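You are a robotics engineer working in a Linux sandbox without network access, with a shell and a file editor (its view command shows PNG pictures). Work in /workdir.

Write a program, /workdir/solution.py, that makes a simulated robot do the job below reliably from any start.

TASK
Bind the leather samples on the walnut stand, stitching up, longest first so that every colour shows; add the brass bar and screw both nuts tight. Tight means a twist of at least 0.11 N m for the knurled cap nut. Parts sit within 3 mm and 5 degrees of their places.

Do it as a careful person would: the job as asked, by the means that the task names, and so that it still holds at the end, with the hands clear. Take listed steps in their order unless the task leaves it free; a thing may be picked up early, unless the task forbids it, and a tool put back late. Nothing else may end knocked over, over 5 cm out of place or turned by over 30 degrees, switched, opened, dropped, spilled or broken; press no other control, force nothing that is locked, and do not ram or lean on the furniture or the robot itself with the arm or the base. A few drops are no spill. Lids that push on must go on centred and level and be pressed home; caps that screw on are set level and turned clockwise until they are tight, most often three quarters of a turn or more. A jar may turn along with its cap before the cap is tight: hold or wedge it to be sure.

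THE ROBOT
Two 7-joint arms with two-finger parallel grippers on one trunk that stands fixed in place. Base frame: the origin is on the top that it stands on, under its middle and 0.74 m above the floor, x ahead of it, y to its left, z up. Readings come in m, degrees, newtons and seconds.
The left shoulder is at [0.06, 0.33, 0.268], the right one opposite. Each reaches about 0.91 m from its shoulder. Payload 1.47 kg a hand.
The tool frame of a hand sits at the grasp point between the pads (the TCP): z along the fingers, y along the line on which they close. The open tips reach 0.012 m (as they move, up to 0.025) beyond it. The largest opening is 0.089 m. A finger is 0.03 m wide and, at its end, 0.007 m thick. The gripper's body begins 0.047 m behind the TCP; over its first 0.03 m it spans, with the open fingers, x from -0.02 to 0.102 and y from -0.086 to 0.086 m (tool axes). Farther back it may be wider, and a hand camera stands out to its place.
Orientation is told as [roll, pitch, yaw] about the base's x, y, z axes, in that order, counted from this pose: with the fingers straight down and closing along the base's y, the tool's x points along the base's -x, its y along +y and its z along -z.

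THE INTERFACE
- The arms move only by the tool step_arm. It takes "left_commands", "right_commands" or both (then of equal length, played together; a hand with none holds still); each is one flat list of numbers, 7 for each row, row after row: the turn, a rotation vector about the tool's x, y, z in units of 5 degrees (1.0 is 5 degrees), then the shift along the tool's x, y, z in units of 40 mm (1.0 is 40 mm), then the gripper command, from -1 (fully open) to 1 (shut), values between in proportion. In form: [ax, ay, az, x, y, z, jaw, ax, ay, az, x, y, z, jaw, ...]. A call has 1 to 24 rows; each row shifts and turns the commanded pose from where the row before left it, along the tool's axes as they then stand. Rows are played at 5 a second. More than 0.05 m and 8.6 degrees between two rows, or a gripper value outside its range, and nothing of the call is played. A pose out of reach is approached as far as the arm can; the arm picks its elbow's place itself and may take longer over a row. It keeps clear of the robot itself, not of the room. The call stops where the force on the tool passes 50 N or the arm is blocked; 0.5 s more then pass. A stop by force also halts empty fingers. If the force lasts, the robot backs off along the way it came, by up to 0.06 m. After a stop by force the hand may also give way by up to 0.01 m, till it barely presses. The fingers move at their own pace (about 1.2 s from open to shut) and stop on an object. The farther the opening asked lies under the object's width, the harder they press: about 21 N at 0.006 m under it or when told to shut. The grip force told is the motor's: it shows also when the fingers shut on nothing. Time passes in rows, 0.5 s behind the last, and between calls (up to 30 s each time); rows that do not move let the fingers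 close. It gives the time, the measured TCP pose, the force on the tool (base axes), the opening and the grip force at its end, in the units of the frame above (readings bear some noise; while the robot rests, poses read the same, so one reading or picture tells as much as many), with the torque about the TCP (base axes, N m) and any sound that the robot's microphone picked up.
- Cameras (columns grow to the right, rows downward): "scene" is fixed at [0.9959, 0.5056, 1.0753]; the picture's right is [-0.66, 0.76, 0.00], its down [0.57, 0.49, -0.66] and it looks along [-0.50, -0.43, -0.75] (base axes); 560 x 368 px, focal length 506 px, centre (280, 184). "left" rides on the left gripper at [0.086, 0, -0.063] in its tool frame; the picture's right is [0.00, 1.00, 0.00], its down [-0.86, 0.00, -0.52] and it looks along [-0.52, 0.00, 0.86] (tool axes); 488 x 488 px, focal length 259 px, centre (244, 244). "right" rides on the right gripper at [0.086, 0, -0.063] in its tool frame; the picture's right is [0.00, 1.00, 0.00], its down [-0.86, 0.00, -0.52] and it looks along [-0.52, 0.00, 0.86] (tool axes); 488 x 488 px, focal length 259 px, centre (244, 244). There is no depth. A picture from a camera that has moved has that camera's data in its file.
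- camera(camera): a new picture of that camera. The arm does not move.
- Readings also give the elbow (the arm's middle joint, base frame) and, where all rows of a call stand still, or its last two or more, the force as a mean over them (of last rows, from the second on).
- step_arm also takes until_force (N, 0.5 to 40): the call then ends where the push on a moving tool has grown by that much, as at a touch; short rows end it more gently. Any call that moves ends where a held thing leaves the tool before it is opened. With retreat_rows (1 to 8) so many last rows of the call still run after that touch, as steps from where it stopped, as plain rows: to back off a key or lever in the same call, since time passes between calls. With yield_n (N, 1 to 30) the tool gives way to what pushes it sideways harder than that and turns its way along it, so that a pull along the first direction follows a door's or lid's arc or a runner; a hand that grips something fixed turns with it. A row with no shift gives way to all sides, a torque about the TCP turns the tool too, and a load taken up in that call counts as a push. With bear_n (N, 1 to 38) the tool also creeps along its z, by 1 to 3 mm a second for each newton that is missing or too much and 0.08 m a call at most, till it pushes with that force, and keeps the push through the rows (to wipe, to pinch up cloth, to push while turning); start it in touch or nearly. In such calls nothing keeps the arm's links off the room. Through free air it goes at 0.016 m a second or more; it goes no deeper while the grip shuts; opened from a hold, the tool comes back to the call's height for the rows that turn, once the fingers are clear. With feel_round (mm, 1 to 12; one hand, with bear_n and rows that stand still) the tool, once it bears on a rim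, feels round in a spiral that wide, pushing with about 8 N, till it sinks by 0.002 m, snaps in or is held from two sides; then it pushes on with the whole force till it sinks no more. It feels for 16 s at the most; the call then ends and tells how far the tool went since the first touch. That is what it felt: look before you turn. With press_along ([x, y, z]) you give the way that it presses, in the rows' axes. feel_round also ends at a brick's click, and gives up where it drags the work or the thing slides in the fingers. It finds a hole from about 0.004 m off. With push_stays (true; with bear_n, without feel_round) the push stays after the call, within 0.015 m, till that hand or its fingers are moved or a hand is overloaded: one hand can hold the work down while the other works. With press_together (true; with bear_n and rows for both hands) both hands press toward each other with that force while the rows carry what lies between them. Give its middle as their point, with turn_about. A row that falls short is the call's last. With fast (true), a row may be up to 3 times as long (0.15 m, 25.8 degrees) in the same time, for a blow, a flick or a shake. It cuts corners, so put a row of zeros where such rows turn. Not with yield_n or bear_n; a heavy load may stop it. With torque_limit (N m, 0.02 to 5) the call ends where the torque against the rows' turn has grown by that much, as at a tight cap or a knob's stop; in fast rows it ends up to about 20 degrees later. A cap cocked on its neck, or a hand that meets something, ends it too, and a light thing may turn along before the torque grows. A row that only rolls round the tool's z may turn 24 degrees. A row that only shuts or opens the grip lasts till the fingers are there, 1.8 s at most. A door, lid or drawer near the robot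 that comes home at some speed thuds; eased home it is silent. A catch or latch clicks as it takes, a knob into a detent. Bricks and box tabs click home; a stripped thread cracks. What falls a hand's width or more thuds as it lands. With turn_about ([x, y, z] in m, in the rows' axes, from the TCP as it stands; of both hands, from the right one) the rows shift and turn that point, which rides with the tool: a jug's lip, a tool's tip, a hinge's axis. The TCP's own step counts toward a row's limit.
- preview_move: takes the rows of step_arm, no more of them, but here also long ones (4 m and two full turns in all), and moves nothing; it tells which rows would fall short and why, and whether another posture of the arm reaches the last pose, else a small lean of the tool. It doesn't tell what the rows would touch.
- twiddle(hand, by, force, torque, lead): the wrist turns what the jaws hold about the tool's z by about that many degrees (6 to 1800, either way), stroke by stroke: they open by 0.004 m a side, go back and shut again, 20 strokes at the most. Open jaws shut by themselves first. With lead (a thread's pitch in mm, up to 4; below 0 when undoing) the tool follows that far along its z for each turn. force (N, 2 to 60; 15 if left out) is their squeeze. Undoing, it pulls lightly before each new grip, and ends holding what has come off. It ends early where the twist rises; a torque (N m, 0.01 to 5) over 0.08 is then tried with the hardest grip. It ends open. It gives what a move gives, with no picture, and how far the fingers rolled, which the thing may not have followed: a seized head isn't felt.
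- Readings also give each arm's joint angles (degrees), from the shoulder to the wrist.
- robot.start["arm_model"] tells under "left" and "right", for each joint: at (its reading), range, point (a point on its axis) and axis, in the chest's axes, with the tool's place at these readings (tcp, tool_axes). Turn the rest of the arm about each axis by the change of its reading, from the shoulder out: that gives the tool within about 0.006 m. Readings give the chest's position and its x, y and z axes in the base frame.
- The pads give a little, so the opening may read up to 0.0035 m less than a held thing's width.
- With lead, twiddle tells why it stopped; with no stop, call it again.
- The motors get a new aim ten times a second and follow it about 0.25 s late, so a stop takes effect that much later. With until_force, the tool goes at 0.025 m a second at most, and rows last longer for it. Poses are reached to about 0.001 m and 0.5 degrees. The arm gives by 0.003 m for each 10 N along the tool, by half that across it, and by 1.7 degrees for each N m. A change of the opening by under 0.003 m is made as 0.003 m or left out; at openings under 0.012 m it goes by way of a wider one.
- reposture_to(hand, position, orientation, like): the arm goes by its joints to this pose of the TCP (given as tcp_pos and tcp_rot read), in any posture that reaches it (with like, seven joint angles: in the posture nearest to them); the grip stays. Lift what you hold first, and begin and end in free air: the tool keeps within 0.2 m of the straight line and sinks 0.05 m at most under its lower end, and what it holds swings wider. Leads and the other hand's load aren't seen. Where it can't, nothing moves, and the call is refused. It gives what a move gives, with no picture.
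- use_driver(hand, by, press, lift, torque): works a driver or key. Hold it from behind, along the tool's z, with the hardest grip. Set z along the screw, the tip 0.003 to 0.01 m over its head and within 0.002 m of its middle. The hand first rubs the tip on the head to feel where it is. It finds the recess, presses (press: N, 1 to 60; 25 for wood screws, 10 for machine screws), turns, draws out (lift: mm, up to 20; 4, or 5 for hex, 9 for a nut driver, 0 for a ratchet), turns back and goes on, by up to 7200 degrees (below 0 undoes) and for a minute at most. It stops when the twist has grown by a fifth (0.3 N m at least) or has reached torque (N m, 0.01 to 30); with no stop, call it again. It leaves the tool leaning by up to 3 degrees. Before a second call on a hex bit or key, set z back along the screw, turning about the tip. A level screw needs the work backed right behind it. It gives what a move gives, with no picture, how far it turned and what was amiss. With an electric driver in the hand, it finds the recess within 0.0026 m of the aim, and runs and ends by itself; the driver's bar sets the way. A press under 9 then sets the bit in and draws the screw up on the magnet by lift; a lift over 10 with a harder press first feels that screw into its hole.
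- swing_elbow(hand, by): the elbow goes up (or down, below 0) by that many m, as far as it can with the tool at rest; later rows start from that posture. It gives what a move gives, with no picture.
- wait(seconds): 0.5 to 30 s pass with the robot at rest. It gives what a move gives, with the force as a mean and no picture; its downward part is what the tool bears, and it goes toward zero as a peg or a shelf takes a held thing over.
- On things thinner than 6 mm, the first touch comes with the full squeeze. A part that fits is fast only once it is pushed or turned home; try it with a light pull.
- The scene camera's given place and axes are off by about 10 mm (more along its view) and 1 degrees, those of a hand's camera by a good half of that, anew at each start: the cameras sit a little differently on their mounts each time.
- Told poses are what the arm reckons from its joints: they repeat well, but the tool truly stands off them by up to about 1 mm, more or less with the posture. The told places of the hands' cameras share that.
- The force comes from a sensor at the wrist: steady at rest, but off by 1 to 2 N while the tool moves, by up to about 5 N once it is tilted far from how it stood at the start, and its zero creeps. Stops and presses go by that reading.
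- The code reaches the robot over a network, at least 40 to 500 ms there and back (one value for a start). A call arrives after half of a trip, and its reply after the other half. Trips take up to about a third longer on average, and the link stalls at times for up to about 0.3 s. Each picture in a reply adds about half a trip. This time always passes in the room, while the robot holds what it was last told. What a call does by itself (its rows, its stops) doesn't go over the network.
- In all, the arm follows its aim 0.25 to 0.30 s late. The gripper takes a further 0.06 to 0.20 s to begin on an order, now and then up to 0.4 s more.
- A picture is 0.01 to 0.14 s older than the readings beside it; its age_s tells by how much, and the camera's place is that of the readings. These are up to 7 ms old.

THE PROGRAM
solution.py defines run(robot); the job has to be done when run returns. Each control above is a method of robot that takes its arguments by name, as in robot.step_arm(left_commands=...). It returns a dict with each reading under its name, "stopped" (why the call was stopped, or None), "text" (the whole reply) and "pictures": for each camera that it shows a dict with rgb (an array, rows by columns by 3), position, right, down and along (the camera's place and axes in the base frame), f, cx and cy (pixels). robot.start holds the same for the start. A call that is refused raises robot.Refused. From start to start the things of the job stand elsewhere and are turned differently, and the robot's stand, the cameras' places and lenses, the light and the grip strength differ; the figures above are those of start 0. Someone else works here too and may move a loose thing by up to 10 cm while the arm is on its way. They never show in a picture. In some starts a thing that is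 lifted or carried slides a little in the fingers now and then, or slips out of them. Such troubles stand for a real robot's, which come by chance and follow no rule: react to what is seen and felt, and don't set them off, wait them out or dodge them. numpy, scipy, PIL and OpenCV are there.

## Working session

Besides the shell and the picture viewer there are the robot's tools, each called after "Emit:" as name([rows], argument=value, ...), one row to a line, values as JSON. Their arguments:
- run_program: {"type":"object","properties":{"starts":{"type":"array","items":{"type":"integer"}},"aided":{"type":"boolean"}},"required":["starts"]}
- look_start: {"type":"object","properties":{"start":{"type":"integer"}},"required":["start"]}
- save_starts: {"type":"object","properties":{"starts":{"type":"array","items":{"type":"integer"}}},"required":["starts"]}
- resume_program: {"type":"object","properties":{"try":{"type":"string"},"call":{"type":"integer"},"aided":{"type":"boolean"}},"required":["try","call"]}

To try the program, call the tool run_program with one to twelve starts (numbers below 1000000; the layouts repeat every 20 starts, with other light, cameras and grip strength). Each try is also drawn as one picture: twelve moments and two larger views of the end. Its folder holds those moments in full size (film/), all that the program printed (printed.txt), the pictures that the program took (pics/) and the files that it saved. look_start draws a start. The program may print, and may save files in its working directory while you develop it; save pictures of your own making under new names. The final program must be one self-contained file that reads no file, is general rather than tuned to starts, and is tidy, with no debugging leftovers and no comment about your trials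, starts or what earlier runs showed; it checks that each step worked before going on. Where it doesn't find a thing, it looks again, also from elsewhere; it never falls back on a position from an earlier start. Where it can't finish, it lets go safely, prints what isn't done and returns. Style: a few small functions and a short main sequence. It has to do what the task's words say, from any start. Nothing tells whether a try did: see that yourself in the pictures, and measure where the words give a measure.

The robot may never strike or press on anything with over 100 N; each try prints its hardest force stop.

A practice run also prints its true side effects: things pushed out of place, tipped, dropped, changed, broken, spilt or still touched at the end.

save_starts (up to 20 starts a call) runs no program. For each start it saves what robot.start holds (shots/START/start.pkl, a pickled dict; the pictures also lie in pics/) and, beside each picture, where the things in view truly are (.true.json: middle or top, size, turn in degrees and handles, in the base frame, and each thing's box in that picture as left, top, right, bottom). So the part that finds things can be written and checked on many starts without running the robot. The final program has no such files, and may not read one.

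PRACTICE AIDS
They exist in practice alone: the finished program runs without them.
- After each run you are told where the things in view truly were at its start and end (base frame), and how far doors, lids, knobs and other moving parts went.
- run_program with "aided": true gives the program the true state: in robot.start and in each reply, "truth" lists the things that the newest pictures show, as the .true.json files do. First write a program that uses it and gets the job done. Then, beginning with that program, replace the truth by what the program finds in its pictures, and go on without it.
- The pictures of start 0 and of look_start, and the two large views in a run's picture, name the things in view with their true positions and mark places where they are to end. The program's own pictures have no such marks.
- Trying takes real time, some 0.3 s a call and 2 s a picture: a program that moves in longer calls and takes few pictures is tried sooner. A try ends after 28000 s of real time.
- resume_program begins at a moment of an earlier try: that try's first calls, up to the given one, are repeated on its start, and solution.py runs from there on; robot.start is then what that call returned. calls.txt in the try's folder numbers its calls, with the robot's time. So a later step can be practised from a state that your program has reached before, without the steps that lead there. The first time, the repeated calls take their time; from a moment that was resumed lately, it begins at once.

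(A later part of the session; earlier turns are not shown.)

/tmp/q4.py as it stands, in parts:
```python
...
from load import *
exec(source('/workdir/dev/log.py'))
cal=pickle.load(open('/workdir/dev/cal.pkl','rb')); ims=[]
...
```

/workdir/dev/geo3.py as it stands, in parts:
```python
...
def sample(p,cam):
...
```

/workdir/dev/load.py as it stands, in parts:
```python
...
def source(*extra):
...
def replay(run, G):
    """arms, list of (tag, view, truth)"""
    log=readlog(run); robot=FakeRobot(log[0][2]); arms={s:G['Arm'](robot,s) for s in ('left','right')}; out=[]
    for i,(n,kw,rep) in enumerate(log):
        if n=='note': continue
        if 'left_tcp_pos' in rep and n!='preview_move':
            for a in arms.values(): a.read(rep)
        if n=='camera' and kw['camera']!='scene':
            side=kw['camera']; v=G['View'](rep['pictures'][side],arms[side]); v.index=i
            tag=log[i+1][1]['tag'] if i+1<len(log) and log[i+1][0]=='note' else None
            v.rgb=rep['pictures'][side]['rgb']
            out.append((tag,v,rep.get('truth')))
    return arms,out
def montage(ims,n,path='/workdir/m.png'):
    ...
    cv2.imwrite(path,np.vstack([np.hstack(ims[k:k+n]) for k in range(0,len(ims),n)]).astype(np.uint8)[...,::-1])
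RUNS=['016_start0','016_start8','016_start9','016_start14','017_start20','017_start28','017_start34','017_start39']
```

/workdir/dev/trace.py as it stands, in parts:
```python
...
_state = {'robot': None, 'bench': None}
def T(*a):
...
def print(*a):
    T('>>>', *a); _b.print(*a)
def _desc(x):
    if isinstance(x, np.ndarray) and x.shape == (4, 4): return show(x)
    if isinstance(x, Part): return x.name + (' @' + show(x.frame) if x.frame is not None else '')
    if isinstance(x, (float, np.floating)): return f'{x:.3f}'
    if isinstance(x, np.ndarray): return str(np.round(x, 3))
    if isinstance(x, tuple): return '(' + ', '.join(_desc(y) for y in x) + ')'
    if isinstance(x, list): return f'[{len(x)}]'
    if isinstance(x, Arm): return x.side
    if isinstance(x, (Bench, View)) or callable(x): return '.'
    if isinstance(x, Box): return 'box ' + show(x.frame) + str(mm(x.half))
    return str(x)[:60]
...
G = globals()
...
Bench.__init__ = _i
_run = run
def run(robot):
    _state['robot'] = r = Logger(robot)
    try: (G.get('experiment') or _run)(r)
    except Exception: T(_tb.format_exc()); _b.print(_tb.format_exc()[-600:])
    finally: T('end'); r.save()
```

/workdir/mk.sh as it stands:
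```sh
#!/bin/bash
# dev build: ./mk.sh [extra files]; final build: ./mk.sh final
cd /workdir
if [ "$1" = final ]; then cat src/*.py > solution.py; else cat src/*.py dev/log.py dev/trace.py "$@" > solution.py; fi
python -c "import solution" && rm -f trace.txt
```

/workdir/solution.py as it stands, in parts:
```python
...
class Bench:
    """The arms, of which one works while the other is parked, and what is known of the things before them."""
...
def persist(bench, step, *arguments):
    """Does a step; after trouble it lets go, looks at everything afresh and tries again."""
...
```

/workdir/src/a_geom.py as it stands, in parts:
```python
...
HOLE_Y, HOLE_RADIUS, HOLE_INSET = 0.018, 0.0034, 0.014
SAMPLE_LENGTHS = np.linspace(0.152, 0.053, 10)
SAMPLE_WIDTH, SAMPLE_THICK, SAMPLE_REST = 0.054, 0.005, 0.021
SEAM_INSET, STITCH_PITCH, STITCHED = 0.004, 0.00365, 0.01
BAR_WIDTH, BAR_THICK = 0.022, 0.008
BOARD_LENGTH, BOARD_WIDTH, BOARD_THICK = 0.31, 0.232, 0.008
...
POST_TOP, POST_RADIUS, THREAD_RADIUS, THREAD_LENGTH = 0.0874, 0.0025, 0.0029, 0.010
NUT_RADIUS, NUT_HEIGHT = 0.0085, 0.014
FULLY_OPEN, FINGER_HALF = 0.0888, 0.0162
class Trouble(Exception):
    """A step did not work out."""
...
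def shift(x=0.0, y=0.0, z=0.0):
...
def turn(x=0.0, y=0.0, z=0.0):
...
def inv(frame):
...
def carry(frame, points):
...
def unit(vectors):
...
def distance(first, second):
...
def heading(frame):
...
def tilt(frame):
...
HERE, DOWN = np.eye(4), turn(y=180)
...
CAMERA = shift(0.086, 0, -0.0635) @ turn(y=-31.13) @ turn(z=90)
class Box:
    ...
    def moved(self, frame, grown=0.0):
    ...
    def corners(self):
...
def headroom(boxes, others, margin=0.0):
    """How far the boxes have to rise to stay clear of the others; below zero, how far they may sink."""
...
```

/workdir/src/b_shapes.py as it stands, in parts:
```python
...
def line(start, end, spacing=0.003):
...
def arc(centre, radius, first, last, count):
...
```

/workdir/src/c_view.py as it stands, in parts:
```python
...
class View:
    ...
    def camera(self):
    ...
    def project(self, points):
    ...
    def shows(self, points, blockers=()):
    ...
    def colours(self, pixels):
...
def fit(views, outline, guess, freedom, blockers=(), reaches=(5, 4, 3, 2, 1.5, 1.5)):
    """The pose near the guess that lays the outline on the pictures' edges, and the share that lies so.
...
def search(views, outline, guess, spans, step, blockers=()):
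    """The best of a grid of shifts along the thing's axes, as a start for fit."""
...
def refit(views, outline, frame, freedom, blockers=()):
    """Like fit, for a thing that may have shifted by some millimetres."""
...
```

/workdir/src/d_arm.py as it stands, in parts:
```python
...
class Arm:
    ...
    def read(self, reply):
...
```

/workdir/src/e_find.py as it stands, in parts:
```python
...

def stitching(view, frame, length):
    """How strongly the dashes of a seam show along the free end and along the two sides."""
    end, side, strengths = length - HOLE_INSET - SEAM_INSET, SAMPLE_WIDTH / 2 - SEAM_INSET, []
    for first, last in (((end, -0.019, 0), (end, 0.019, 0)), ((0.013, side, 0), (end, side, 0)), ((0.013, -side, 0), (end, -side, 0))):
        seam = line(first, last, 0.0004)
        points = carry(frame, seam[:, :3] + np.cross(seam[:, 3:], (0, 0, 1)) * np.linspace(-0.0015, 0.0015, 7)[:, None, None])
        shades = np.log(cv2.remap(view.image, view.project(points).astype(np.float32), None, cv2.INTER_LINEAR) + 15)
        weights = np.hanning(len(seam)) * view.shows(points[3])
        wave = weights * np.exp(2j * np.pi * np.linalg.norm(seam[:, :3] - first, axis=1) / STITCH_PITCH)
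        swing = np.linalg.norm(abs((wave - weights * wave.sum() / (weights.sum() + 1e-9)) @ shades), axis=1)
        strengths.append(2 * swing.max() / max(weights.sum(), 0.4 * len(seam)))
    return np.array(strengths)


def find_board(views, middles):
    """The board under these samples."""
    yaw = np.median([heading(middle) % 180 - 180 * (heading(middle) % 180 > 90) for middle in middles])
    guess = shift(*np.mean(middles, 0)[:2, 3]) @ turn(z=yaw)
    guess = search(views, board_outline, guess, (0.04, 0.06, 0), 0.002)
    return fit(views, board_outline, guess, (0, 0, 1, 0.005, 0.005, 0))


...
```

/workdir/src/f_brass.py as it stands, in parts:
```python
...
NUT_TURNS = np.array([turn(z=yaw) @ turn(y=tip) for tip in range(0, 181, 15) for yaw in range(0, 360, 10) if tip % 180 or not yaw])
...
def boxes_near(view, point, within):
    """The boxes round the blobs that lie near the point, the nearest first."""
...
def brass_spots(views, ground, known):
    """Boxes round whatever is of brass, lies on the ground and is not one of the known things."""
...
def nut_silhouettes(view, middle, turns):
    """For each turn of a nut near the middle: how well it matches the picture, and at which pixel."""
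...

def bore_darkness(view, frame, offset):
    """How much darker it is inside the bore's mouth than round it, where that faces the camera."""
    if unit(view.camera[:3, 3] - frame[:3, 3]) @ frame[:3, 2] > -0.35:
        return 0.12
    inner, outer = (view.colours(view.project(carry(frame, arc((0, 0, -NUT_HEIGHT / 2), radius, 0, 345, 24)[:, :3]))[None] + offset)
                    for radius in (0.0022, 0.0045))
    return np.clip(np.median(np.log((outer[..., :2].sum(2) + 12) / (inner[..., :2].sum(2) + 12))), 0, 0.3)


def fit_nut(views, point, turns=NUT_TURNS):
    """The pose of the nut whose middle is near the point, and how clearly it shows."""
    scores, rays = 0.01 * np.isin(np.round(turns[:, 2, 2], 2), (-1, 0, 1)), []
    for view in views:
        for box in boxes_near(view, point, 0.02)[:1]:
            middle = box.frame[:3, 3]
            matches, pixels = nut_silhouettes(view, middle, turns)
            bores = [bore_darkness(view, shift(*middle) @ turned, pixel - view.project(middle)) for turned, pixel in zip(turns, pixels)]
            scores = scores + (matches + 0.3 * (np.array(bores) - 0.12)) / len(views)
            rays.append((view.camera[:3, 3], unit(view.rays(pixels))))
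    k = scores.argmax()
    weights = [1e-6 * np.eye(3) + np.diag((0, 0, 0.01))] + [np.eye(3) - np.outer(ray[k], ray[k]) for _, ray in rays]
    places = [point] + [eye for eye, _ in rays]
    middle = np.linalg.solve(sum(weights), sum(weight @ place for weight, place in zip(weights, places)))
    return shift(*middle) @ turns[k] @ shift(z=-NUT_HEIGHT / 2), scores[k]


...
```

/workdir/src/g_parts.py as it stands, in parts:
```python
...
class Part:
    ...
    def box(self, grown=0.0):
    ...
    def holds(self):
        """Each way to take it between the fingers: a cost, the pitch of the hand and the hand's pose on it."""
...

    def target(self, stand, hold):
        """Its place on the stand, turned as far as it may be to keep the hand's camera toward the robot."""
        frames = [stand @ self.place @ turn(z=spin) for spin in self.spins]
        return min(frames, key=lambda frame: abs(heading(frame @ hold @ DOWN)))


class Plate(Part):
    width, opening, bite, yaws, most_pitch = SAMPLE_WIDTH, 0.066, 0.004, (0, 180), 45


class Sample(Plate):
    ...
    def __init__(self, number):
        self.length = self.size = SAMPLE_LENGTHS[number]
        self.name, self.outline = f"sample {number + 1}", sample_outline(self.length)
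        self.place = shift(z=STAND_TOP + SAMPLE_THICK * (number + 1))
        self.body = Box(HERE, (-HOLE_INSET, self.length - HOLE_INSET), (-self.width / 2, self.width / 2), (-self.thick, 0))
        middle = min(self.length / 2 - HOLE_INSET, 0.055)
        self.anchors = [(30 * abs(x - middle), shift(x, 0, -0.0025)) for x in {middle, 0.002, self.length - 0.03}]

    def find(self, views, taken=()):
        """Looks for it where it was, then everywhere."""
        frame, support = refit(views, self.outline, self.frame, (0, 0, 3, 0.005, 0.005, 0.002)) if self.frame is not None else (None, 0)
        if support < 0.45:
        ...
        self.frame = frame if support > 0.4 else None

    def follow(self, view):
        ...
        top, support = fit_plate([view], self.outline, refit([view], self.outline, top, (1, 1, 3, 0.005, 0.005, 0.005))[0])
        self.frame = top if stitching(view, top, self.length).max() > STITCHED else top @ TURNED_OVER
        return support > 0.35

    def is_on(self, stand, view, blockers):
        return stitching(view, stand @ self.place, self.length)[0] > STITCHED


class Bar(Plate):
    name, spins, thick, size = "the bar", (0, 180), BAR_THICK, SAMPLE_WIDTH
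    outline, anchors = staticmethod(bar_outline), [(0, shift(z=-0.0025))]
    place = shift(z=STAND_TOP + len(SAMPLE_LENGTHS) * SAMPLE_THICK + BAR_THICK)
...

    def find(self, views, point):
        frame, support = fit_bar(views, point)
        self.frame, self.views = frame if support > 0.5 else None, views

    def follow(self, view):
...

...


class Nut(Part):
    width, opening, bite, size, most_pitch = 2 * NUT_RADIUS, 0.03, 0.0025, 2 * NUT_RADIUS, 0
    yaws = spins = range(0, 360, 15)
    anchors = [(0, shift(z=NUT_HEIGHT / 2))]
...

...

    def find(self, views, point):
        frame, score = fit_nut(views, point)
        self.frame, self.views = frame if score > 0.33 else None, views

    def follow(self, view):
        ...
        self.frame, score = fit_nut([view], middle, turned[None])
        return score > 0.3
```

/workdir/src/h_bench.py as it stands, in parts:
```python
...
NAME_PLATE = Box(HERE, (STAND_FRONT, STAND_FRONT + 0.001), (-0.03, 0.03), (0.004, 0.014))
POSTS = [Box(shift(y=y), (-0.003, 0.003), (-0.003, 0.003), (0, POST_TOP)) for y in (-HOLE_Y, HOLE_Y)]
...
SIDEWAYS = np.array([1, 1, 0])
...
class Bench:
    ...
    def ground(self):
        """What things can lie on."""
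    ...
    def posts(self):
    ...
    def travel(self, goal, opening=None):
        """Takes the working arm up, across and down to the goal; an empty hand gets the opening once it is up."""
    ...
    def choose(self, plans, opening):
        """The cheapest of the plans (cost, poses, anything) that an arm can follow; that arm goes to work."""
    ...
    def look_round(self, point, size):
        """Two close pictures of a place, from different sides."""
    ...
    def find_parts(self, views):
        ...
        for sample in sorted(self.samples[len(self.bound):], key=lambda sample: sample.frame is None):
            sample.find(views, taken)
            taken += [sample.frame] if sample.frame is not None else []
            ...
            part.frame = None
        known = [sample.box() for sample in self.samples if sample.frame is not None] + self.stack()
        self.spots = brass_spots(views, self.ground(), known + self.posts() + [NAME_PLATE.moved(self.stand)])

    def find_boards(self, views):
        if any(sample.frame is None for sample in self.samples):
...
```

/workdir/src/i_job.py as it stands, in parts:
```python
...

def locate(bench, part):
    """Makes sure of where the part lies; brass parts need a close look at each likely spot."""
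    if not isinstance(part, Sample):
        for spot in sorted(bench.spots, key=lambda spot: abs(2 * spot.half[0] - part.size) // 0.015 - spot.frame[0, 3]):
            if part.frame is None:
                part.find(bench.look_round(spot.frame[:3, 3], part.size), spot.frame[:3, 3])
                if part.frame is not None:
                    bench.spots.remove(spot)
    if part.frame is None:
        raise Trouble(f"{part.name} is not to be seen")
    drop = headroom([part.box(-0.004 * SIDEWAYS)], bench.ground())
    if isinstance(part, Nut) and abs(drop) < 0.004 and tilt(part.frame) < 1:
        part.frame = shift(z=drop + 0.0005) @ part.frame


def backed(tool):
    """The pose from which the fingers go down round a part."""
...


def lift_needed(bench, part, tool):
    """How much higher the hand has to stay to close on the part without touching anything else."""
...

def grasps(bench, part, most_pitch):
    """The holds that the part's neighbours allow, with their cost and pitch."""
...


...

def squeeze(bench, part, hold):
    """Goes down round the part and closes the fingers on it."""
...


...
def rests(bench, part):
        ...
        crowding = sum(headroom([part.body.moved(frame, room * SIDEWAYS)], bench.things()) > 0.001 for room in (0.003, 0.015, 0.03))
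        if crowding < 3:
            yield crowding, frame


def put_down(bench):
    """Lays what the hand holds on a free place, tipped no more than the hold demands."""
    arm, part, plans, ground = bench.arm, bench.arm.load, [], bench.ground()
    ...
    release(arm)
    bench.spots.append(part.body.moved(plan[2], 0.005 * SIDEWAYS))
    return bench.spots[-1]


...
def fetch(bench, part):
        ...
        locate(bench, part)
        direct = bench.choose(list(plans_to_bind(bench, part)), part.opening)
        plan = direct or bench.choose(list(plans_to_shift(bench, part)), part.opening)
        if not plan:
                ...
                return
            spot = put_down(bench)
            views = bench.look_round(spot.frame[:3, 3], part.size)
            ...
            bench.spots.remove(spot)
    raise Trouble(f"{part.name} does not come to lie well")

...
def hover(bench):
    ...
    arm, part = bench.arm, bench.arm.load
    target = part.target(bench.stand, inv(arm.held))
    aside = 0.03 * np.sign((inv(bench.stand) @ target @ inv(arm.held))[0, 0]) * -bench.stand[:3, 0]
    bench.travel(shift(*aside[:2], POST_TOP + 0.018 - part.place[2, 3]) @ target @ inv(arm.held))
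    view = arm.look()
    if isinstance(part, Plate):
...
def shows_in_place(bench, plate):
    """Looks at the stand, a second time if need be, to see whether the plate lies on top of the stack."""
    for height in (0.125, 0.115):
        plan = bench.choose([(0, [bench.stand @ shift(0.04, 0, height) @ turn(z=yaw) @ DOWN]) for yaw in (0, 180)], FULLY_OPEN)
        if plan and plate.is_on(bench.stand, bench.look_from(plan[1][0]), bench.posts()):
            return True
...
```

View /workdir/m.png

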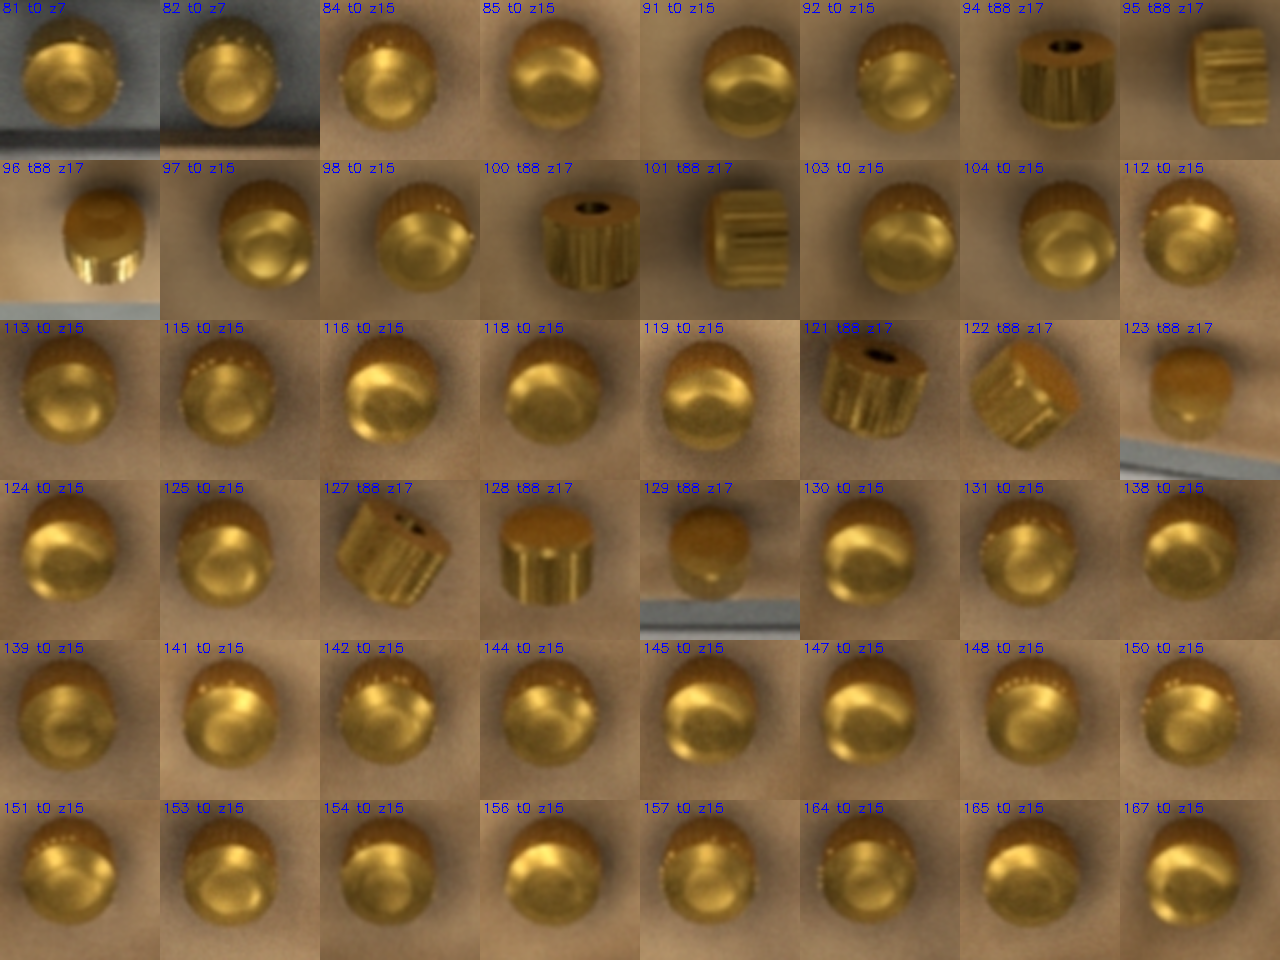

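```bash
cd /workdir; python - <<'E'
p='dev/load.py'; s=open(p).read()
s=s.replace("        if n=='note': continue\n","        if n=='note':\n            if kw['tag']=='mount': out[-1][1].arm.mount=rep[0]\n            continue\n")
open(p,'w').write(s)
E
cat /tmp/q4.py | head -50; cat > /tmp/r4.py <<'E'
import sys,pickle; sys.path.insert(0,'/workdir')
from dev.load import *
exec(source('/workdir/dev/log.py'))
ims=[]
for run in ['016_start8','017_start28','016_start0','017_start20']:
  arms,V=replay(run,globals())
  for k,(tag,v,tr) in enumerate(V):
    for t in tr or []:
        if 'nut' in t['name'] and t['tilt']>20:
            p=np.array(t['centre']); d=np.linalg.norm(v.camera[:3,3]-p)
            if d<0.26 and v.shows(p[None])[0]:
                u=v.project(p); c=cv2.getRectSubPix(v.rgb,(64,64),tuple(map(float,u))); c=cv2.resize(c,None,fx=2.5,fy=2.5,interpolation=cv2.INTER_CUBIC)
                cv2.putText(c,f"{run[-2:]} {k+1} t{t['tilt']} d{d*1e3:.0f}",(2,12),0,0.45,(0,0,255),1); ims.append(c)
print(len(ims)); montage(ims[:32],8)
E
python /tmp/r4.py
```

```text
import sys,time; sys.path.insert(0,'/workdir/dev')
from load import *
exec(source('/workdir/dev/log.py'))
cal=pickle.load(open('/workdir/dev/cal.pkl','rb')); ims=[]
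for run in RUNS:
    arms,V=replay(run,globals()); C=cal[run]
    for s in arms: arms[s].mount=C[s]
    stand=C['stand']; stand=stand if isinstance(stand,np.ndarray) else stand[0]
    ground=[Box(HERE,(-0.04,0.52),(-0.29,0.41),(-0.01,0))]+[Box(b if isinstance(b,np.ndarray) else b[0],(-.155,.155),(-.116,.116),(0,.008)) for b in C['boards']]+[Box(stand,(STAND_BACK,STAND_FRONT),(-STAND_HALF,STAND_HALF),(0,STAND_TOP))]
    known=[Box(f if isinstance(f,np.ndarray) else f[0],(-.014,L-.014),(-.027,.027),(-.005,0)) for f,L in zip(C['samples'],SAMPLE_LENGTHS)]+[Box(stand,(-.003,.003),(-.021,.021),(0,POST_TOP)),Box(stand,(STAND_FRONT,STAND_FRONT+.001),(-.03,.03),(0.004,0.014))]
    t0=time.time(); spots=brass_spots([v for t,v,_ in V if t=='survey'],ground,known)
    print(run,round(time.time()-t0,1),[(mm(b.frame[:3,3]).round().tolist(),mm(2*b.half[:2]).round().tolist()) for b in spots])
    T={}
    for t,v,tr in V:
        if t!='brass': continue
        for x in tr:
            if ('cap nut' in x['name'] or 'brass b' in x['name']) and np.linalg.norm(v.project(np.array(x['centre']))-(244,192))<25: T.setdefault(tuple(x['centre']),(x,[]))[1].append(v)
    for x,views in T.values():
        c=np.array(x['centre']); sp=min(spots,key=lambda b:np.linalg.norm(b.frame[:3,3]-c)).frame[:3,3]
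        t0=time.time(); fn,qn=fit_nut(views[:2],sp); t1=time.time(); fb,qb=fit_bar(views[:2],sp); t2=time.time()
        if 'nut' in x['name']: print('   nut',x['tilt'],len(views),'spot',mm(sp-c).round(),'err',mm(carry(fn,(0,0,.007))-c).round(1),'tilt',round(tilt(fn)),round(np.degrees(np.arctan2(fn[1,2],fn[0,2]))),f'q {qn:.2f} as bar {qb:.2f}  {t1-t0:.1f}s')
        else: print('   bar',x['tilt'],x['yaw']%180,len(views),'spot',mm(sp-c).round(),'err',mm(carry(fb,(0,0,-.004))-c).round(1),'tilt',round(tilt(fb)),round(heading(fb)+90)%180,f'q {qb:.2f} as nut {qn:.2f} {t2-t1:.1f}s')
15
```

View /workdir/m.png

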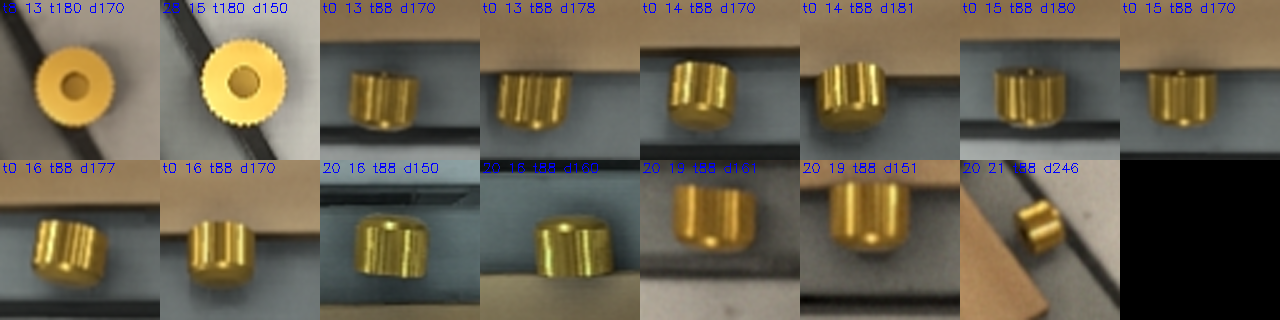

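```bash
cd /workdir; cat > /tmp/r5.py <<'E'
import sys,pickle; sys.path.insert(0,'/workdir')
from dev.load import *
exec(source('/workdir/dev/log.py'))
cal=pickle.load(open('/workdir/dev/cal.pkl','rb'))
rows=[]
def feats(view,frame,offset):
    rings=[np.log(view.colours(view.project(carry(frame, arc((0, 0, -NUT_HEIGHT / 2), r, 0, 345, 24)[:, :3]))[None] + offset)[0,:,:2].sum(1)+12) for r in (0.002,0.0042,0.0065)]
    c=rings[1]-rings[0]; face=np.r_[rings[1],rings[2]]
    return np.median(c),np.percentile(c,25),np.mean(abs(face-np.median(face))),np.mean(abs(rings[1]-rings[2]))
for run in RUNS+['018_start4']:
  arms,V=replay(run,globals())
  if run in cal:
      for s in arms: arms[s].mount=cal[run][s]
  for k,(tag,v,tr) in enumerate(V):
    for t in tr or []:
        if 'cap nut' in t['name'] and t['centre'][2]<0.03:
            p=np.array(t['centre']); d=np.linalg.norm(v.camera[:3,3]-p)
            if d<0.2 and v.shows(p[None])[0] and boxes_near(v,p,0.02):
                mid=boxes_near(v,p,0.02)[0].frame[:3,3]
                turns=NUT_TURNS[[-1]] if t['tilt']<20 or t['tilt']>160 else NUT_TURNS[abs(NUT_TURNS[:,2,2])<0.01]
                m,px=nut_silhouettes(v,mid,turns); j=m.argmax(); fr=shift(*mid)@turns[j]
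                facing=-unit(v.camera[:3,3]-mid)@fr[:3,2]
                if facing>0.35:
                    up=nut_silhouettes(v,mid,NUT_TURNS[[0]])[0][0]
                    rows.append((t['tilt'],facing,d*10,m[j],up,*feats(v,fr,px[j]-v.project(mid))))
R=np.array(rows); np.set_printoptions(precision=2,suppress=True,linewidth=200)
print('tilt facing d match match_up median quart spread radial')
U=R[R[:,0]<20]; print(len(U)); print(np.percentile(U,[0,5,50,95,100],axis=0)); print(U[np.argsort(-U[:,6])[:6]]); print(R[R[:,0]>=20])
E
python /tmp/r5.py
```

```text
tilt facing d match match_up median quart spread radial
109
[[ 0.    0.64  1.19  0.33  0.32 -0.28 -0.4   0.05  0.01]
 [ 0.    0.77  1.21  0.35  0.34 -0.21 -0.29  0.1   0.07]
 [ 0.    0.88  1.23  0.39  0.38 -0.   -0.08  0.18  0.16]
 [ 0.    0.99  1.68  0.5   0.49  0.13  0.03  0.25  0.31]
 [ 0.    1.    1.92  0.72  0.7   0.18  0.07  0.25  0.41]]
[[0.   0.88 1.21 0.37 0.36 0.12 0.07 0.15 0.18]
 [0.   0.88 1.23 0.45 0.43 0.11 0.06 0.12 0.16]
 [0.   0.82 1.58 0.43 0.4  0.1  0.05 0.12 0.09]
 [0.   0.88 1.22 0.36 0.36 0.09 0.04 0.15 0.17]
 [0.   0.81 1.59 0.43 0.4  0.14 0.03 0.13 0.11]
 [0.   0.89 1.22 0.39 0.38 0.1  0.03 0.16 0.16]]
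[[180.     1.     1.58   0.46   0.42   0.38   0.25   0.05   0.02]
 [180.     1.     1.48   0.35   0.36   0.35   0.32   0.01   0.02]
 [ 33.     0.35   1.8    0.52   0.39  -0.13  -0.21   0.29   0.15]
 [ 88.     0.48   1.2    0.36   0.3    0.62   0.24   0.12   0.1 ]
 [ 88.     0.44   1.18   0.34   0.26   0.46   0.24   0.11   0.08]
 [ 88.     0.45   1.19   0.33   0.26   0.54   0.19   0.15   0.12]
 [ 88.     0.37   1.18   0.3    0.21   0.15   0.02   0.11   0.07]
 [ 88.     0.44   1.2    0.36   0.26   0.34   0.18   0.14   0.12]]
```

```bash
cd /workdir; python - <<'E'
p='src/f_brass.py'; s=open(p).read()
a=s.index('def bore_darkness'); b=s.index('def fit_nut')
s=s[:a]+'''def bore_evidence(view, frame, offset):
    """Above zero where a dark bore shows in an even face, below where that should show but does not."""
    facing = unit(frame[:3, 3] - view.camera[:3, 3]) @ frame[:3, 2]
    if facing < 0.3:
        return 0.0
    rings = np.array([arc((0, 0, -NUT_HEIGHT / 2), radius, 0, 345, 24)[:, :3] for radius in (0.002, 0.0042, 0.0065)])
    bore, *face = np.log(view.colours(view.project(carry(frame, rings)) + offset)[..., :2].sum(2) + 12)
    return facing ** 2 * np.clip(np.percentile(face[0] - bore, 25) - np.mean(abs(face - np.median(face))), -0.1, 0.1)


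'''+s[b:]
s=s.replace("bores = [bore_darkness(","bores = [bore_evidence(").replace("(matches + 0.3 * (np.array(bores) - 0.12)) / len(views)","(matches + bores) / len(views)")
open(p,'w').write(s)

p='src/g_parts.py'; s=open(p).read()
s=s.replace('''    width, opening, bite, yaws, most_pitch = SAMPLE_WIDTH, 0.066, 0.004, (0, 180), 45
''','''    width, opening, bite, yaws = SAMPLE_WIDTH, 0.066, 0.004, (0, 180)

    def is_on(self, stand, view, blockers):
        """Whether its outline shows at its place, with another colour beyond its free end."""
        place = stand @ self.place
        frame, support = refit([view], self.outline, place, (0, 0, 1, 0.001, 0.001, 0.001), blockers)
        end = self.body.corners()[:, 0].max()
        strips = np.array([line((end + x, -0.018, 0), (end + x, 0.018, 0))[:, :3] for x in np.linspace(-0.003, 0.003, 7)])
        shades = np.median(np.log(view.colours(view.project(carry(place, strips))) + 12), axis=1)
        contrast = np.linalg.norm(shades[3:] - shades[:-3], axis=1).max()
        self.dbg = (support, distance(frame, place), contrast)
        return support > 0.3 and distance(frame, place) < 0.004 and contrast > 0.15
''')
a=s.index("\n    def is_on(self, stand, view, blockers):\n        return stitching"); b=s.index("\n\nclass Bar")
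s=s[:a]+s[b:]
a=s.index("\n    def is_on(self, stand, view, blockers):\n        frame, support = fit("); b=s.index("\n\nclass Nut")
s=s[:a]+s[b:]
s=s.replace("width, opening, bite, size, most_pitch = 2 * NUT_RADIUS, 0.03, 0.0025, 2 * NUT_RADIUS, 0","width, opening, bite, size = 2 * NUT_RADIUS, 0.03, 0.0025, 2 * NUT_RADIUS")
s=s.replace("score > 0.33","score > 0.28").replace("return score > 0.3\n","return score > 0.26\n")
open(p,'w').write(s)
E
cat > /tmp/r6.py <<'E'
import sys,pickle; sys.path.insert(0,'/workdir')
from dev.load import *
exec(source('/workdir/dev/log.py'))
arms,V=replay('018_start4',globals())
stand=shift(0.1665,0.0433)@turn(z=2.78); posts=[p.moved(stand) for p in POSTS]
parts=[Sample(k) for k in range(10)]+[Bar()]
for k,(tag,v,tr) in enumerate(V[:82]):
    t=inv(stand)@v.tool
    if abs(t[0,3]-0.04)<0.003 and abs(t[1,3])<0.003 and 0.11<t[2,3]<0.13 and v.blockers[4].frame is not None and k>12:
        n=sum(('leather' in x['name'] or 'bar' in x['name']) and abs(x['centre'][1]-0.045)<0.005 and x['centre'][2]<0.08 for x in tr)
        out=[]
        for p in parts[max(n-1,0):n+1]:
            r=p.is_on(stand,v,posts); out.append(f"{p.name} {r} {p.dbg[0]:.2f} {p.dbg[1]*1e3:.1f} {p.dbg[2]:.2f}")
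        print(k+1,n,round(heading(t)),' | '.join(out))
E
python /tmp/r6.py
```

```text
15 1 180 sample 1 True 0.69 0.3 0.28 | sample 2 True 0.66 3.0 0.20
18 2 180 sample 2 True 0.81 0.8 0.28 | sample 3 False 0.73 3.2 0.10
27 2 0 sample 2 True 0.74 1.4 0.60 | sample 3 False 0.43 3.0 0.01
28 2 0 sample 2 True 0.71 0.9 0.63 | sample 3 False 0.47 1.1 0.01
31 3 -180 sample 3 True 0.70 0.5 0.24 | sample 4 True 0.61 2.6 0.25
34 4 180 sample 4 True 0.82 0.1 0.35 | sample 5 False 0.47 0.9 0.11
39 5 0 sample 5 True 0.89 0.8 0.59 | sample 6 False 0.74 3.4 0.07
42 6 180 sample 6 True 0.86 1.2 0.64 | sample 7 False 0.77 3.2 0.12
45 7 180 sample 7 True 0.94 0.5 0.45 | sample 8 False 0.85 3.8 0.05
54 8 180 sample 8 True 0.93 0.6 0.47 | sample 9 True 0.66 2.8 0.22
70 8 0 sample 8 True 0.71 1.4 0.85 | sample 9 False 0.65 2.8 0.02
72 8 180 sample 8 False 0.79 0.6 0.02 | sample 9 False 0.45 2.3 0.04
73 8 180 sample 8 False 0.61 0.5 0.02 | sample 9 False 0.53 2.6 0.04
74 9 180 sample 9 False 0.72 0.9 0.11 | sample 10 True 0.51 2.6 0.47
75 9 180 sample 9 True 0.76 0.6 0.19 | sample 10 True 0.47 2.5 0.26
80 10 -180 sample 10 True 0.45 0.4 0.35 | the bar True 0.56 1.2 0.39
```

```bash
cd /workdir; python - <<'E'
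p='src/g_parts.py'; s=open(p).read()
s=s.replace("        self.dbg = (support, distance(frame, place), contrast)\n","")
s=s.replace('''        end = self.body.corners()[:, 0].max()
        strips = np.array([line((end + x, -0.018, 0), (end + x, 0.018, 0))[:, :3] for x in np.linspace(-0.003, 0.003, 7)])
''','''        strips = np.array([line((x, -0.018, 0), (x, 0.018, 0))[:, :3] for x in self.end + np.linspace(-0.003, 0.003, 7)])
''')
s=s.replace('''        self.length = self.size = SAMPLE_LENGTHS[number]
''','''        self.length = self.size = SAMPLE_LENGTHS[number]
        self.end = self.length - HOLE_INSET
''').replace("(-HOLE_INSET, self.length - HOLE_INSET), (-self.width","(-HOLE_INSET, self.end), (-self.width")
s=s.replace('''    name, spins, thick, size = "the bar", (0, 180), BAR_THICK, SAMPLE_WIDTH''','''    name, spins, thick, size, end = "the bar", (0, 180), BAR_THICK, SAMPLE_WIDTH, BAR_WIDTH / 2''')
s=s.replace('''    def find(self, views, taken=()):
''','''    def suits(self, hold):
        """Whether the camera sees past the sample to the posts when it is held so."""
        return (hold @ CAMERA)[0, 3] < -0.02

    def find(self, views, point=None, taken=()):
''')
s=s.replace('''    def target(self, stand, hold):''','''    def suits(self, hold):
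        return True

    def target(self, stand, hold):''')
s=s.replace('''    def find(self, views, point):
        frame, score''','''    def suits(self, hold):
        """Whether it stands upright and on the axis that the wrist turns about when it is held so."""
        return np.hypot(*hold[:2, 3]) < 0.001 and tilt(self.frame) < 1

    def find(self, views, point):
        frame, score''')
s=s.replace("        self.frame, self.views = frame if support > 0.5 else None, views\n","        self.frame = frame if support > 0.5 else None\n")
open(p,'w').write(s)

p='src/h_bench.py'; s=open(p).read()
s=s.replace("sample.find(views, taken)","sample.find(views, taken=taken)")
s=s.replace("known = [sample.box() for sample","known = [sample.box((0, 0, 0.005)) for sample")
s=s.replace("        self.spots = brass_spots(views, self.ground(), known + self.posts() + [NAME_PLATE.moved(self.stand)])\n",
"        spots = brass_spots(views, self.ground(), known + self.posts() + [NAME_PLATE.moved(self.stand)])\n        self.spots = sorted(spots, key=lambda spot: -spot.frame[0, 3])\n")
open(p,'w').write(s)

p='src/i_job.py'; s=open(p).read()
a=s.index('def locate'); b=s.index('def backed')
s=s[:a]+'''def locate(bench, part):
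    """Makes sure of where the part lies, if need be by a close look at each likely spot."""
    for spot in sorted(bench.spots, key=lambda spot: abs(2 * spot.half.max() - part.size) // 0.015):
        if part.frame is None:
            part.find(bench.look_round(spot.frame[:3, 3], part.size), spot.frame[:3, 3])
            if part.frame is not None:
                bench.spots.remove(spot)
    if part.frame is None:
        raise Trouble(f"{part.name} is not to be seen")
    drop = headroom([part.box(-0.004 * SIDEWAYS)], bench.ground())
    if -0.004 < drop < 0.007 and tilt(part.frame) % 179 < 2:
        part.frame = shift(z=drop + 0.0005 * isinstance(part, Nut)) @ part.frame


'''+s[b:]
a=s.index('def grasps'); b=s.index('def squeeze')
s=s[:a]+'''def grasps(bench, part, holds):
    """Those of the holds that the part's neighbours allow."""
    for cost, pitch, hold in holds:
        tool = part.frame @ hold
        if tilt(tool @ DOWN) < 62 and abs(tool[2, 1]) < 0.6:
            lift = lift_needed(bench, part, tool)
            spare = FINGER_HALF * abs(tool[2, 0]) + (0.0032 if pitch else part.bite - 0.0015)
            if lift < spare:
                yield cost + 300 * lift + tilt(tool @ DOWN) / 45, pitch, hold


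def plans_to_bind(bench, part):
    """Grasps from which the part can go straight to its place; a nut is first squeezed crosswise to centre it."""
    square = [(cost, pitch, hold) for cost, pitch, hold in part.holds() if pitch == 0 and part.suits(hold)]
    found = [(cost, hold) for cost, _, hold in grasps(bench, part, square)]
    if isinstance(part, Nut):
        found = [(cost, first, hold) for (_, first), (cost, hold) in itertools.product(found, found) if abs(first[:3, 1] @ hold[:3, 1]) < 0.1]
    return [(cost, [part.frame @ hold for hold in holds] + [part.target(bench.stand, holds[-1]) @ holds[-1]], holds) for cost, *holds in found]


def plans_to_shift(bench, part):
    """Grasps from which the part can be put down elsewhere, the more nearly upright the better."""
    return [(cost + max(0, pitch - 60, -15 - pitch) / 10, [part.frame @ hold], [hold]) for cost, pitch, hold in grasps(bench, part, part.holds())]


'''+s[b:]
s=s.replace('''    bench.spots.append(part.body.moved(plan[2], 0.005 * SIDEWAYS))
    return bench.spots[-1]
''','''    bench.spots.insert(0, part.body.moved(plan[2], 0.005 * SIDEWAYS))
''')
s=s.replace("bench.choose(list(plans_to_bind(bench, part)), part.opening)","bench.choose(plans_to_bind(bench, part), part.opening)").replace("bench.choose(list(plans_to_shift(bench, part)), part.opening)","bench.choose(plans_to_shift(bench, part), part.opening)")
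a=s.index('            spot = put_down(bench)'); b=s.index('    raise Trouble(f"{part.name} does not come to lie well")')
s=s[:a]+"            put_down(bench)\n"+s[b:]
s=s.replace('''    target = part.target(bench.stand, inv(arm.held))
    aside = 0.03 * np.sign((inv(bench.stand) @ target @ inv(arm.held))[0, 0]) * -bench.stand[:3, 0]
    bench.travel(shift(*aside[:2], POST_TOP + 0.018 - part.place[2, 3]) @ target @ inv(arm.held))
''','''    seat = part.target(bench.stand, inv(arm.held)) @ inv(arm.held)
    bench.travel(shift(*-0.03 * seat[:2, 0], POST_TOP + 0.018 - part.place[2, 3]) @ seat)
''')
s=s.replace('''    for height in (0.125, 0.115):
        plan = bench.choose([(0, [bench.stand @ shift(0.04, 0, height) @ turn(z=yaw) @ DOWN]) for yaw in (0, 180)], FULLY_OPEN)
''','''    for height in (0.115, 0.135):
        tools = [bench.stand @ shift(plate.end) @ turn(z=yaw) @ shift(0.07, 0, height) @ DOWN for yaw in (0, 180)]
        plan = bench.choose([(0, [tool]) for tool in tools], FULLY_OPEN)
''')
s=s.replace('''        if crowding < 3:
            yield crowding, frame''','''        if crowding < 3:
            yield crowding + 5 * distance(place, shift(0.33)), frame''')
open(p,'w').write(s)
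E
cat > /tmp/r7.py <<'E'
import sys,pickle; sys.path.insert(0,'/workdir')
from dev.load import *
exec(source('/workdir/dev/log.py'))
import re
arms,V=replay('018_start4',globals())
L=open('/workdir/runs/018_start4/trace.txt').read().split('\n')
def strength(view,frame,length,inset):
    global SEAM_INSET
    SEAM_INSET=inset; return stitching(view,frame,length)
for i,l in enumerate(L):
    if 'pick_up -> True sample' in l:
        n=int(l.split()[-1]); pl=[x for x in L[i-4:i] if 'picture' in x][-1]; k=int(re.search(r'picture (\d+)',pl).group(1))
        nums=[float(x) for x in re.findall(r'-?\d+\.\d*(?:e[+-]\d+)?',[x for x in L[i-4:i] if 'refit' in x][-1].split('->')[1])]
        f=shift(*np.array(nums[:3])/1e3)@turn(z=nums[5]); v=V[k-1][1]
        print(n,np.round(strength(v,f,SAMPLE_LENGTHS[n-1],0.004),3),np.round(strength(v,f,SAMPLE_LENGTHS[n-1],0.009),3),np.round(strength(v,f,SAMPLE_LENGTHS[n-1],0.013),3))
E
python /tmp/r7.py
```

```text
1 [0.068 0.182 0.151] [0.006 0.003 0.003] [0.006 0.003 0.003]
2 [0.079 0.144 0.117] [0.003 0.003 0.003] [0.004 0.003 0.002]
3 [0.079 0.173 0.151] [0.013 0.011 0.008] [0.007 0.011 0.011]
3 [0.027 0.102 0.075] [0.008 0.006 0.006] [0.008 0.004 0.01 ]
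4 [0.1   0.163 0.124] [0.003 0.003 0.003] [0.004 0.003 0.004]
5 [0.204 0.139 0.158] [0.013 0.013 0.013] [0.01  0.016 0.006]
6 [0.08  0.064 0.047] [0.003 0.003 0.002] [0.003 0.002 0.003]
7 [0.051 0.059 0.037] [0.003 0.002 0.004] [0.003 0.005 0.003]
8 [0.028 0.017 0.011] [0.005 0.008 0.006] [0.01  0.004 0.005]
9 [0.034 0.024 0.019] [0.011 0.012 0.009] [0.005 0.011 0.007]
10 [0.045 0.034 0.025] [0.005 0.008 0.007] [0.004 0.007 0.006]
```

```bash
cd /workdir; cat > /tmp/r8.py <<'E'
import sys,pickle; sys.path.insert(0,'/workdir')
from dev.load import *
exec(source('/workdir/dev/log.py'))
import re
def swings(view, frame, length, inset, pitch=STITCH_PITCH):
    end, side, found = length - HOLE_INSET - inset, SAMPLE_WIDTH / 2 - inset, []
    for first, last in (((end, -0.019, 0), (end, 0.019, 0)), ((0.013, side, 0), (length-0.022, side, 0)), ((0.013, -side, 0), (length-0.022, -side, 0))):
        seam = line(first, last, 0.0004)
        points = carry(frame, seam[:, :3] + np.cross(seam[:, 3:], (0, 0, 1)) * np.linspace(-0.001, 0.001, 5)[:, None, None])
        shades = np.log(cv2.remap(view.image, view.project(points).astype(np.float32), None, cv2.INTER_LINEAR) + 15)
        weights = np.hanning(len(seam))**0.5 * view.shows(points[2])
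        wave = weights * np.exp(2j * np.pi * np.linalg.norm(seam[:, :3] - first, axis=1) / pitch)
        found.append((wave - weights * wave.sum() / (weights.sum() + 1e-9)) @ shades/np.sqrt(weights.sum()+1))
    return np.array(found)
def stat(view,f,L,inset=0.004):
    S=swings(view,f,L,inset); N=np.array([swings(view,f,L,i) for i in (0.0075,0.01,0.0125,0.015,0.0175) if abs(i-inset)>0.002]).reshape(-1,3)
    plain=np.sqrt((abs(S)**2).sum(2).max(1).mean()/(abs(N)**2).sum(1).mean())
    C=(N.conj().T@N).real/len(N); W=np.linalg.inv(C+0.02*np.trace(C)*np.eye(3))
    e=lambda X:np.einsum('...i,ij,...j',X.conj(),W,X).real
    return plain,np.sqrt(e(S).max(1).mean()/e(N).mean())
arms,V=replay('018_start4',globals())
L=open('/workdir/runs/018_start4/trace.txt').read().split('\n')
for i,l in enumerate(L):
    if 'pick_up -> True sample' in l:
        n=int(l.split()[-1]); pl=[x for x in L[i-4:i] if 'picture' in x][-1]; k=int(re.search(r'picture (\d+)',pl).group(1))
        nums=[float(x) for x in re.findall(r'-?\d+\.\d*(?:e[+-]\d+)?',[x for x in L[i-4:i] if 'refit' in x][-1].split('->')[1])]
        f=shift(*np.array(nums[:3])/1e3)@turn(z=nums[5]); v=V[k-1][1]; l_=SAMPLE_LENGTHS[n-1]
        print(n,np.round(stat(v,f,l_),1),np.round(stat(v,f,l_,0.0075),1),np.round(stat(v,f,l_,0.015),1), [round(float(abs(swings(v,f,l_,0.004,p)).sum(2).max(1).sum()),2) for p in (0.0034,0.0035,0.0036,0.00365,0.0037,0.0038,0.0039)])
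E
python /tmp/r8.py
```

```text
1 [72.9 49.8] [1.3 1.2] [1.5 1.5] [0.38, 0.83, 3.63, 4.38, 3.88, 1.31, 0.52]
2 [70.1 49.9] [1.2 1.2] [1.2 1.3] [0.54, 1.1, 3.09, 3.47, 3.04, 1.09, 0.59]
3 [23.6 16.1] [1.3 1.3] [1.2 1.1] [0.58, 1.55, 3.5, 3.75, 3.29, 1.4, 0.61]
3 [17.1 12. ] [1.3 1.3] [1.  1.1] [0.32, 0.53, 1.78, 2.04, 1.86, 0.77, 0.38]
4 [63.  42.9] [1.3 1.1] [1.7 1.4] [0.67, 2.26, 3.68, 3.62, 3.07, 1.42, 0.71]
5 [23.1 16.3] [1.8 1.5] [1.  1.2] [1.09, 2.46, 3.81, 4.03, 3.86, 2.72, 1.4]
6 [34.6 24.6] [1.6 2.1] [1.3 1.1] [0.55, 1.11, 1.42, 1.4, 1.26, 0.81, 0.37]
7 [27.1 20.4] [1.6 1.5] [1.9 1.5] [0.31, 0.67, 1.0, 1.08, 1.1, 0.97, 0.7]
8 [3.6 5. ] [1.  1.2] [1.1 1.2] [0.24, 0.28, 0.29, 0.29, 0.29, 0.29, 0.28]
9 [4.7 5. ] [1.6 1.2] [1.2 1.1] [0.31, 0.38, 0.42, 0.42, 0.42, 0.4, 0.37]
10 [9.9 6.8] [1.3 1.3] [1.5 1.3] [0.37, 0.48, 0.57, 0.59, 0.59, 0.57, 0.51]
```

```bash
cd /workdir; python - <<'E'
p='src/e_find.py'; s=open(p).read()
a=s.index('def stitching'); b=s.index('def find_board')
s=s[:a]+'''def swings(view, frame, length, inset):
    """How the colour swings at the pitch of the stitches, on lines about this far inside the free end and the sides."""
    end, side, found = length - HOLE_INSET, SAMPLE_WIDTH / 2 - inset, []
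    for seam in [line((end - inset, -0.019, 0), (end - inset, 0.019, 0), 0.0004)] + [
            line((0.013, y, 0), (end - 0.008, y, 0), 0.0004) for y in (-side, side)]:
        points = carry(frame, seam[:, :3] + np.cross(seam[:, 3:], (0, 0, 1)) * np.linspace(-0.001, 0.001, 5)[:, None, None])
        shades = np.log(cv2.remap(view.image, view.project(points).astype(np.float32), None, cv2.INTER_LINEAR) + 15)
        weights = np.sqrt(np.hanning(len(seam))) * view.shows(points[2])
        wave = weights * np.exp(2j * np.pi * (seam[:, :3] * seam[:, 3:]).sum(1) / STITCH_PITCH)
        found.append((wave - weights * wave.sum() / (weights.sum() + 1e-9)) @ shades / np.sqrt(weights.sum() + 1))
    return np.array(found)


def stitching(view, frame, length):
    """How many times more the colour swings along the seams than on the plain leather beside them."""
    seams, *plain = (swings(view, frame, length, inset) for inset in (SEAM_INSET, 0.0075, 0.01, 0.0125, 0.015, 0.0175))
    plain = np.reshape(plain, (-1, 3))
    grain = (plain.conj().T @ plain).real
    weights = inv(grain + (0.02 * np.trace(grain) + 1e-9) * np.eye(3))
    seams, plain = ((swing.conj() * (swing @ weights)).real.sum(-1) for swing in (seams, plain))
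    return np.sqrt(seams.max(1).mean() / (plain.mean() + 1e-9))


'''+s[b:]
open(p,'w').write(s)
p='src/a_geom.py'; s=open(p).read()
s=s.replace("0.004, 0.00365, 0.01\n","0.004, 0.00365, 2.6\n"); open(p,'w').write(s)
p='src/g_parts.py'; s=open(p).read()
s=s.replace("self.length).max() > STITCHED","self.length) > STITCHED"); open(p,'w').write(s)
p='dev/trace.py'; s=open(p).read()
s=s.replace("_run = run\n","_run = run\n_persist = persist\ndef persist(bench, step, *a):\n    if sum(x[0] != 'note' for x in _state['robot'].log) > G.get('LIMIT', 1100): raise Trouble('dev limit')\n    return _persist(bench, step, *a)\n_survey = Bench.survey\ndef _s(s):\n    if sum(x[0] != 'note' for x in _state['robot'].log) > G.get('LIMIT', 1100): raise Trouble('dev limit')\n    _survey(s)\nBench.survey = _s\n")
s=s.replace("def _desc(x):\n","def _desc(x):\n    if isinstance(x, np.bool_): return str(x)\n")
open(p,'w').write(s)
E
./mk.sh; python -m pyflakes solution.py 2>/dev/null | head
```

```text
(no output)
```

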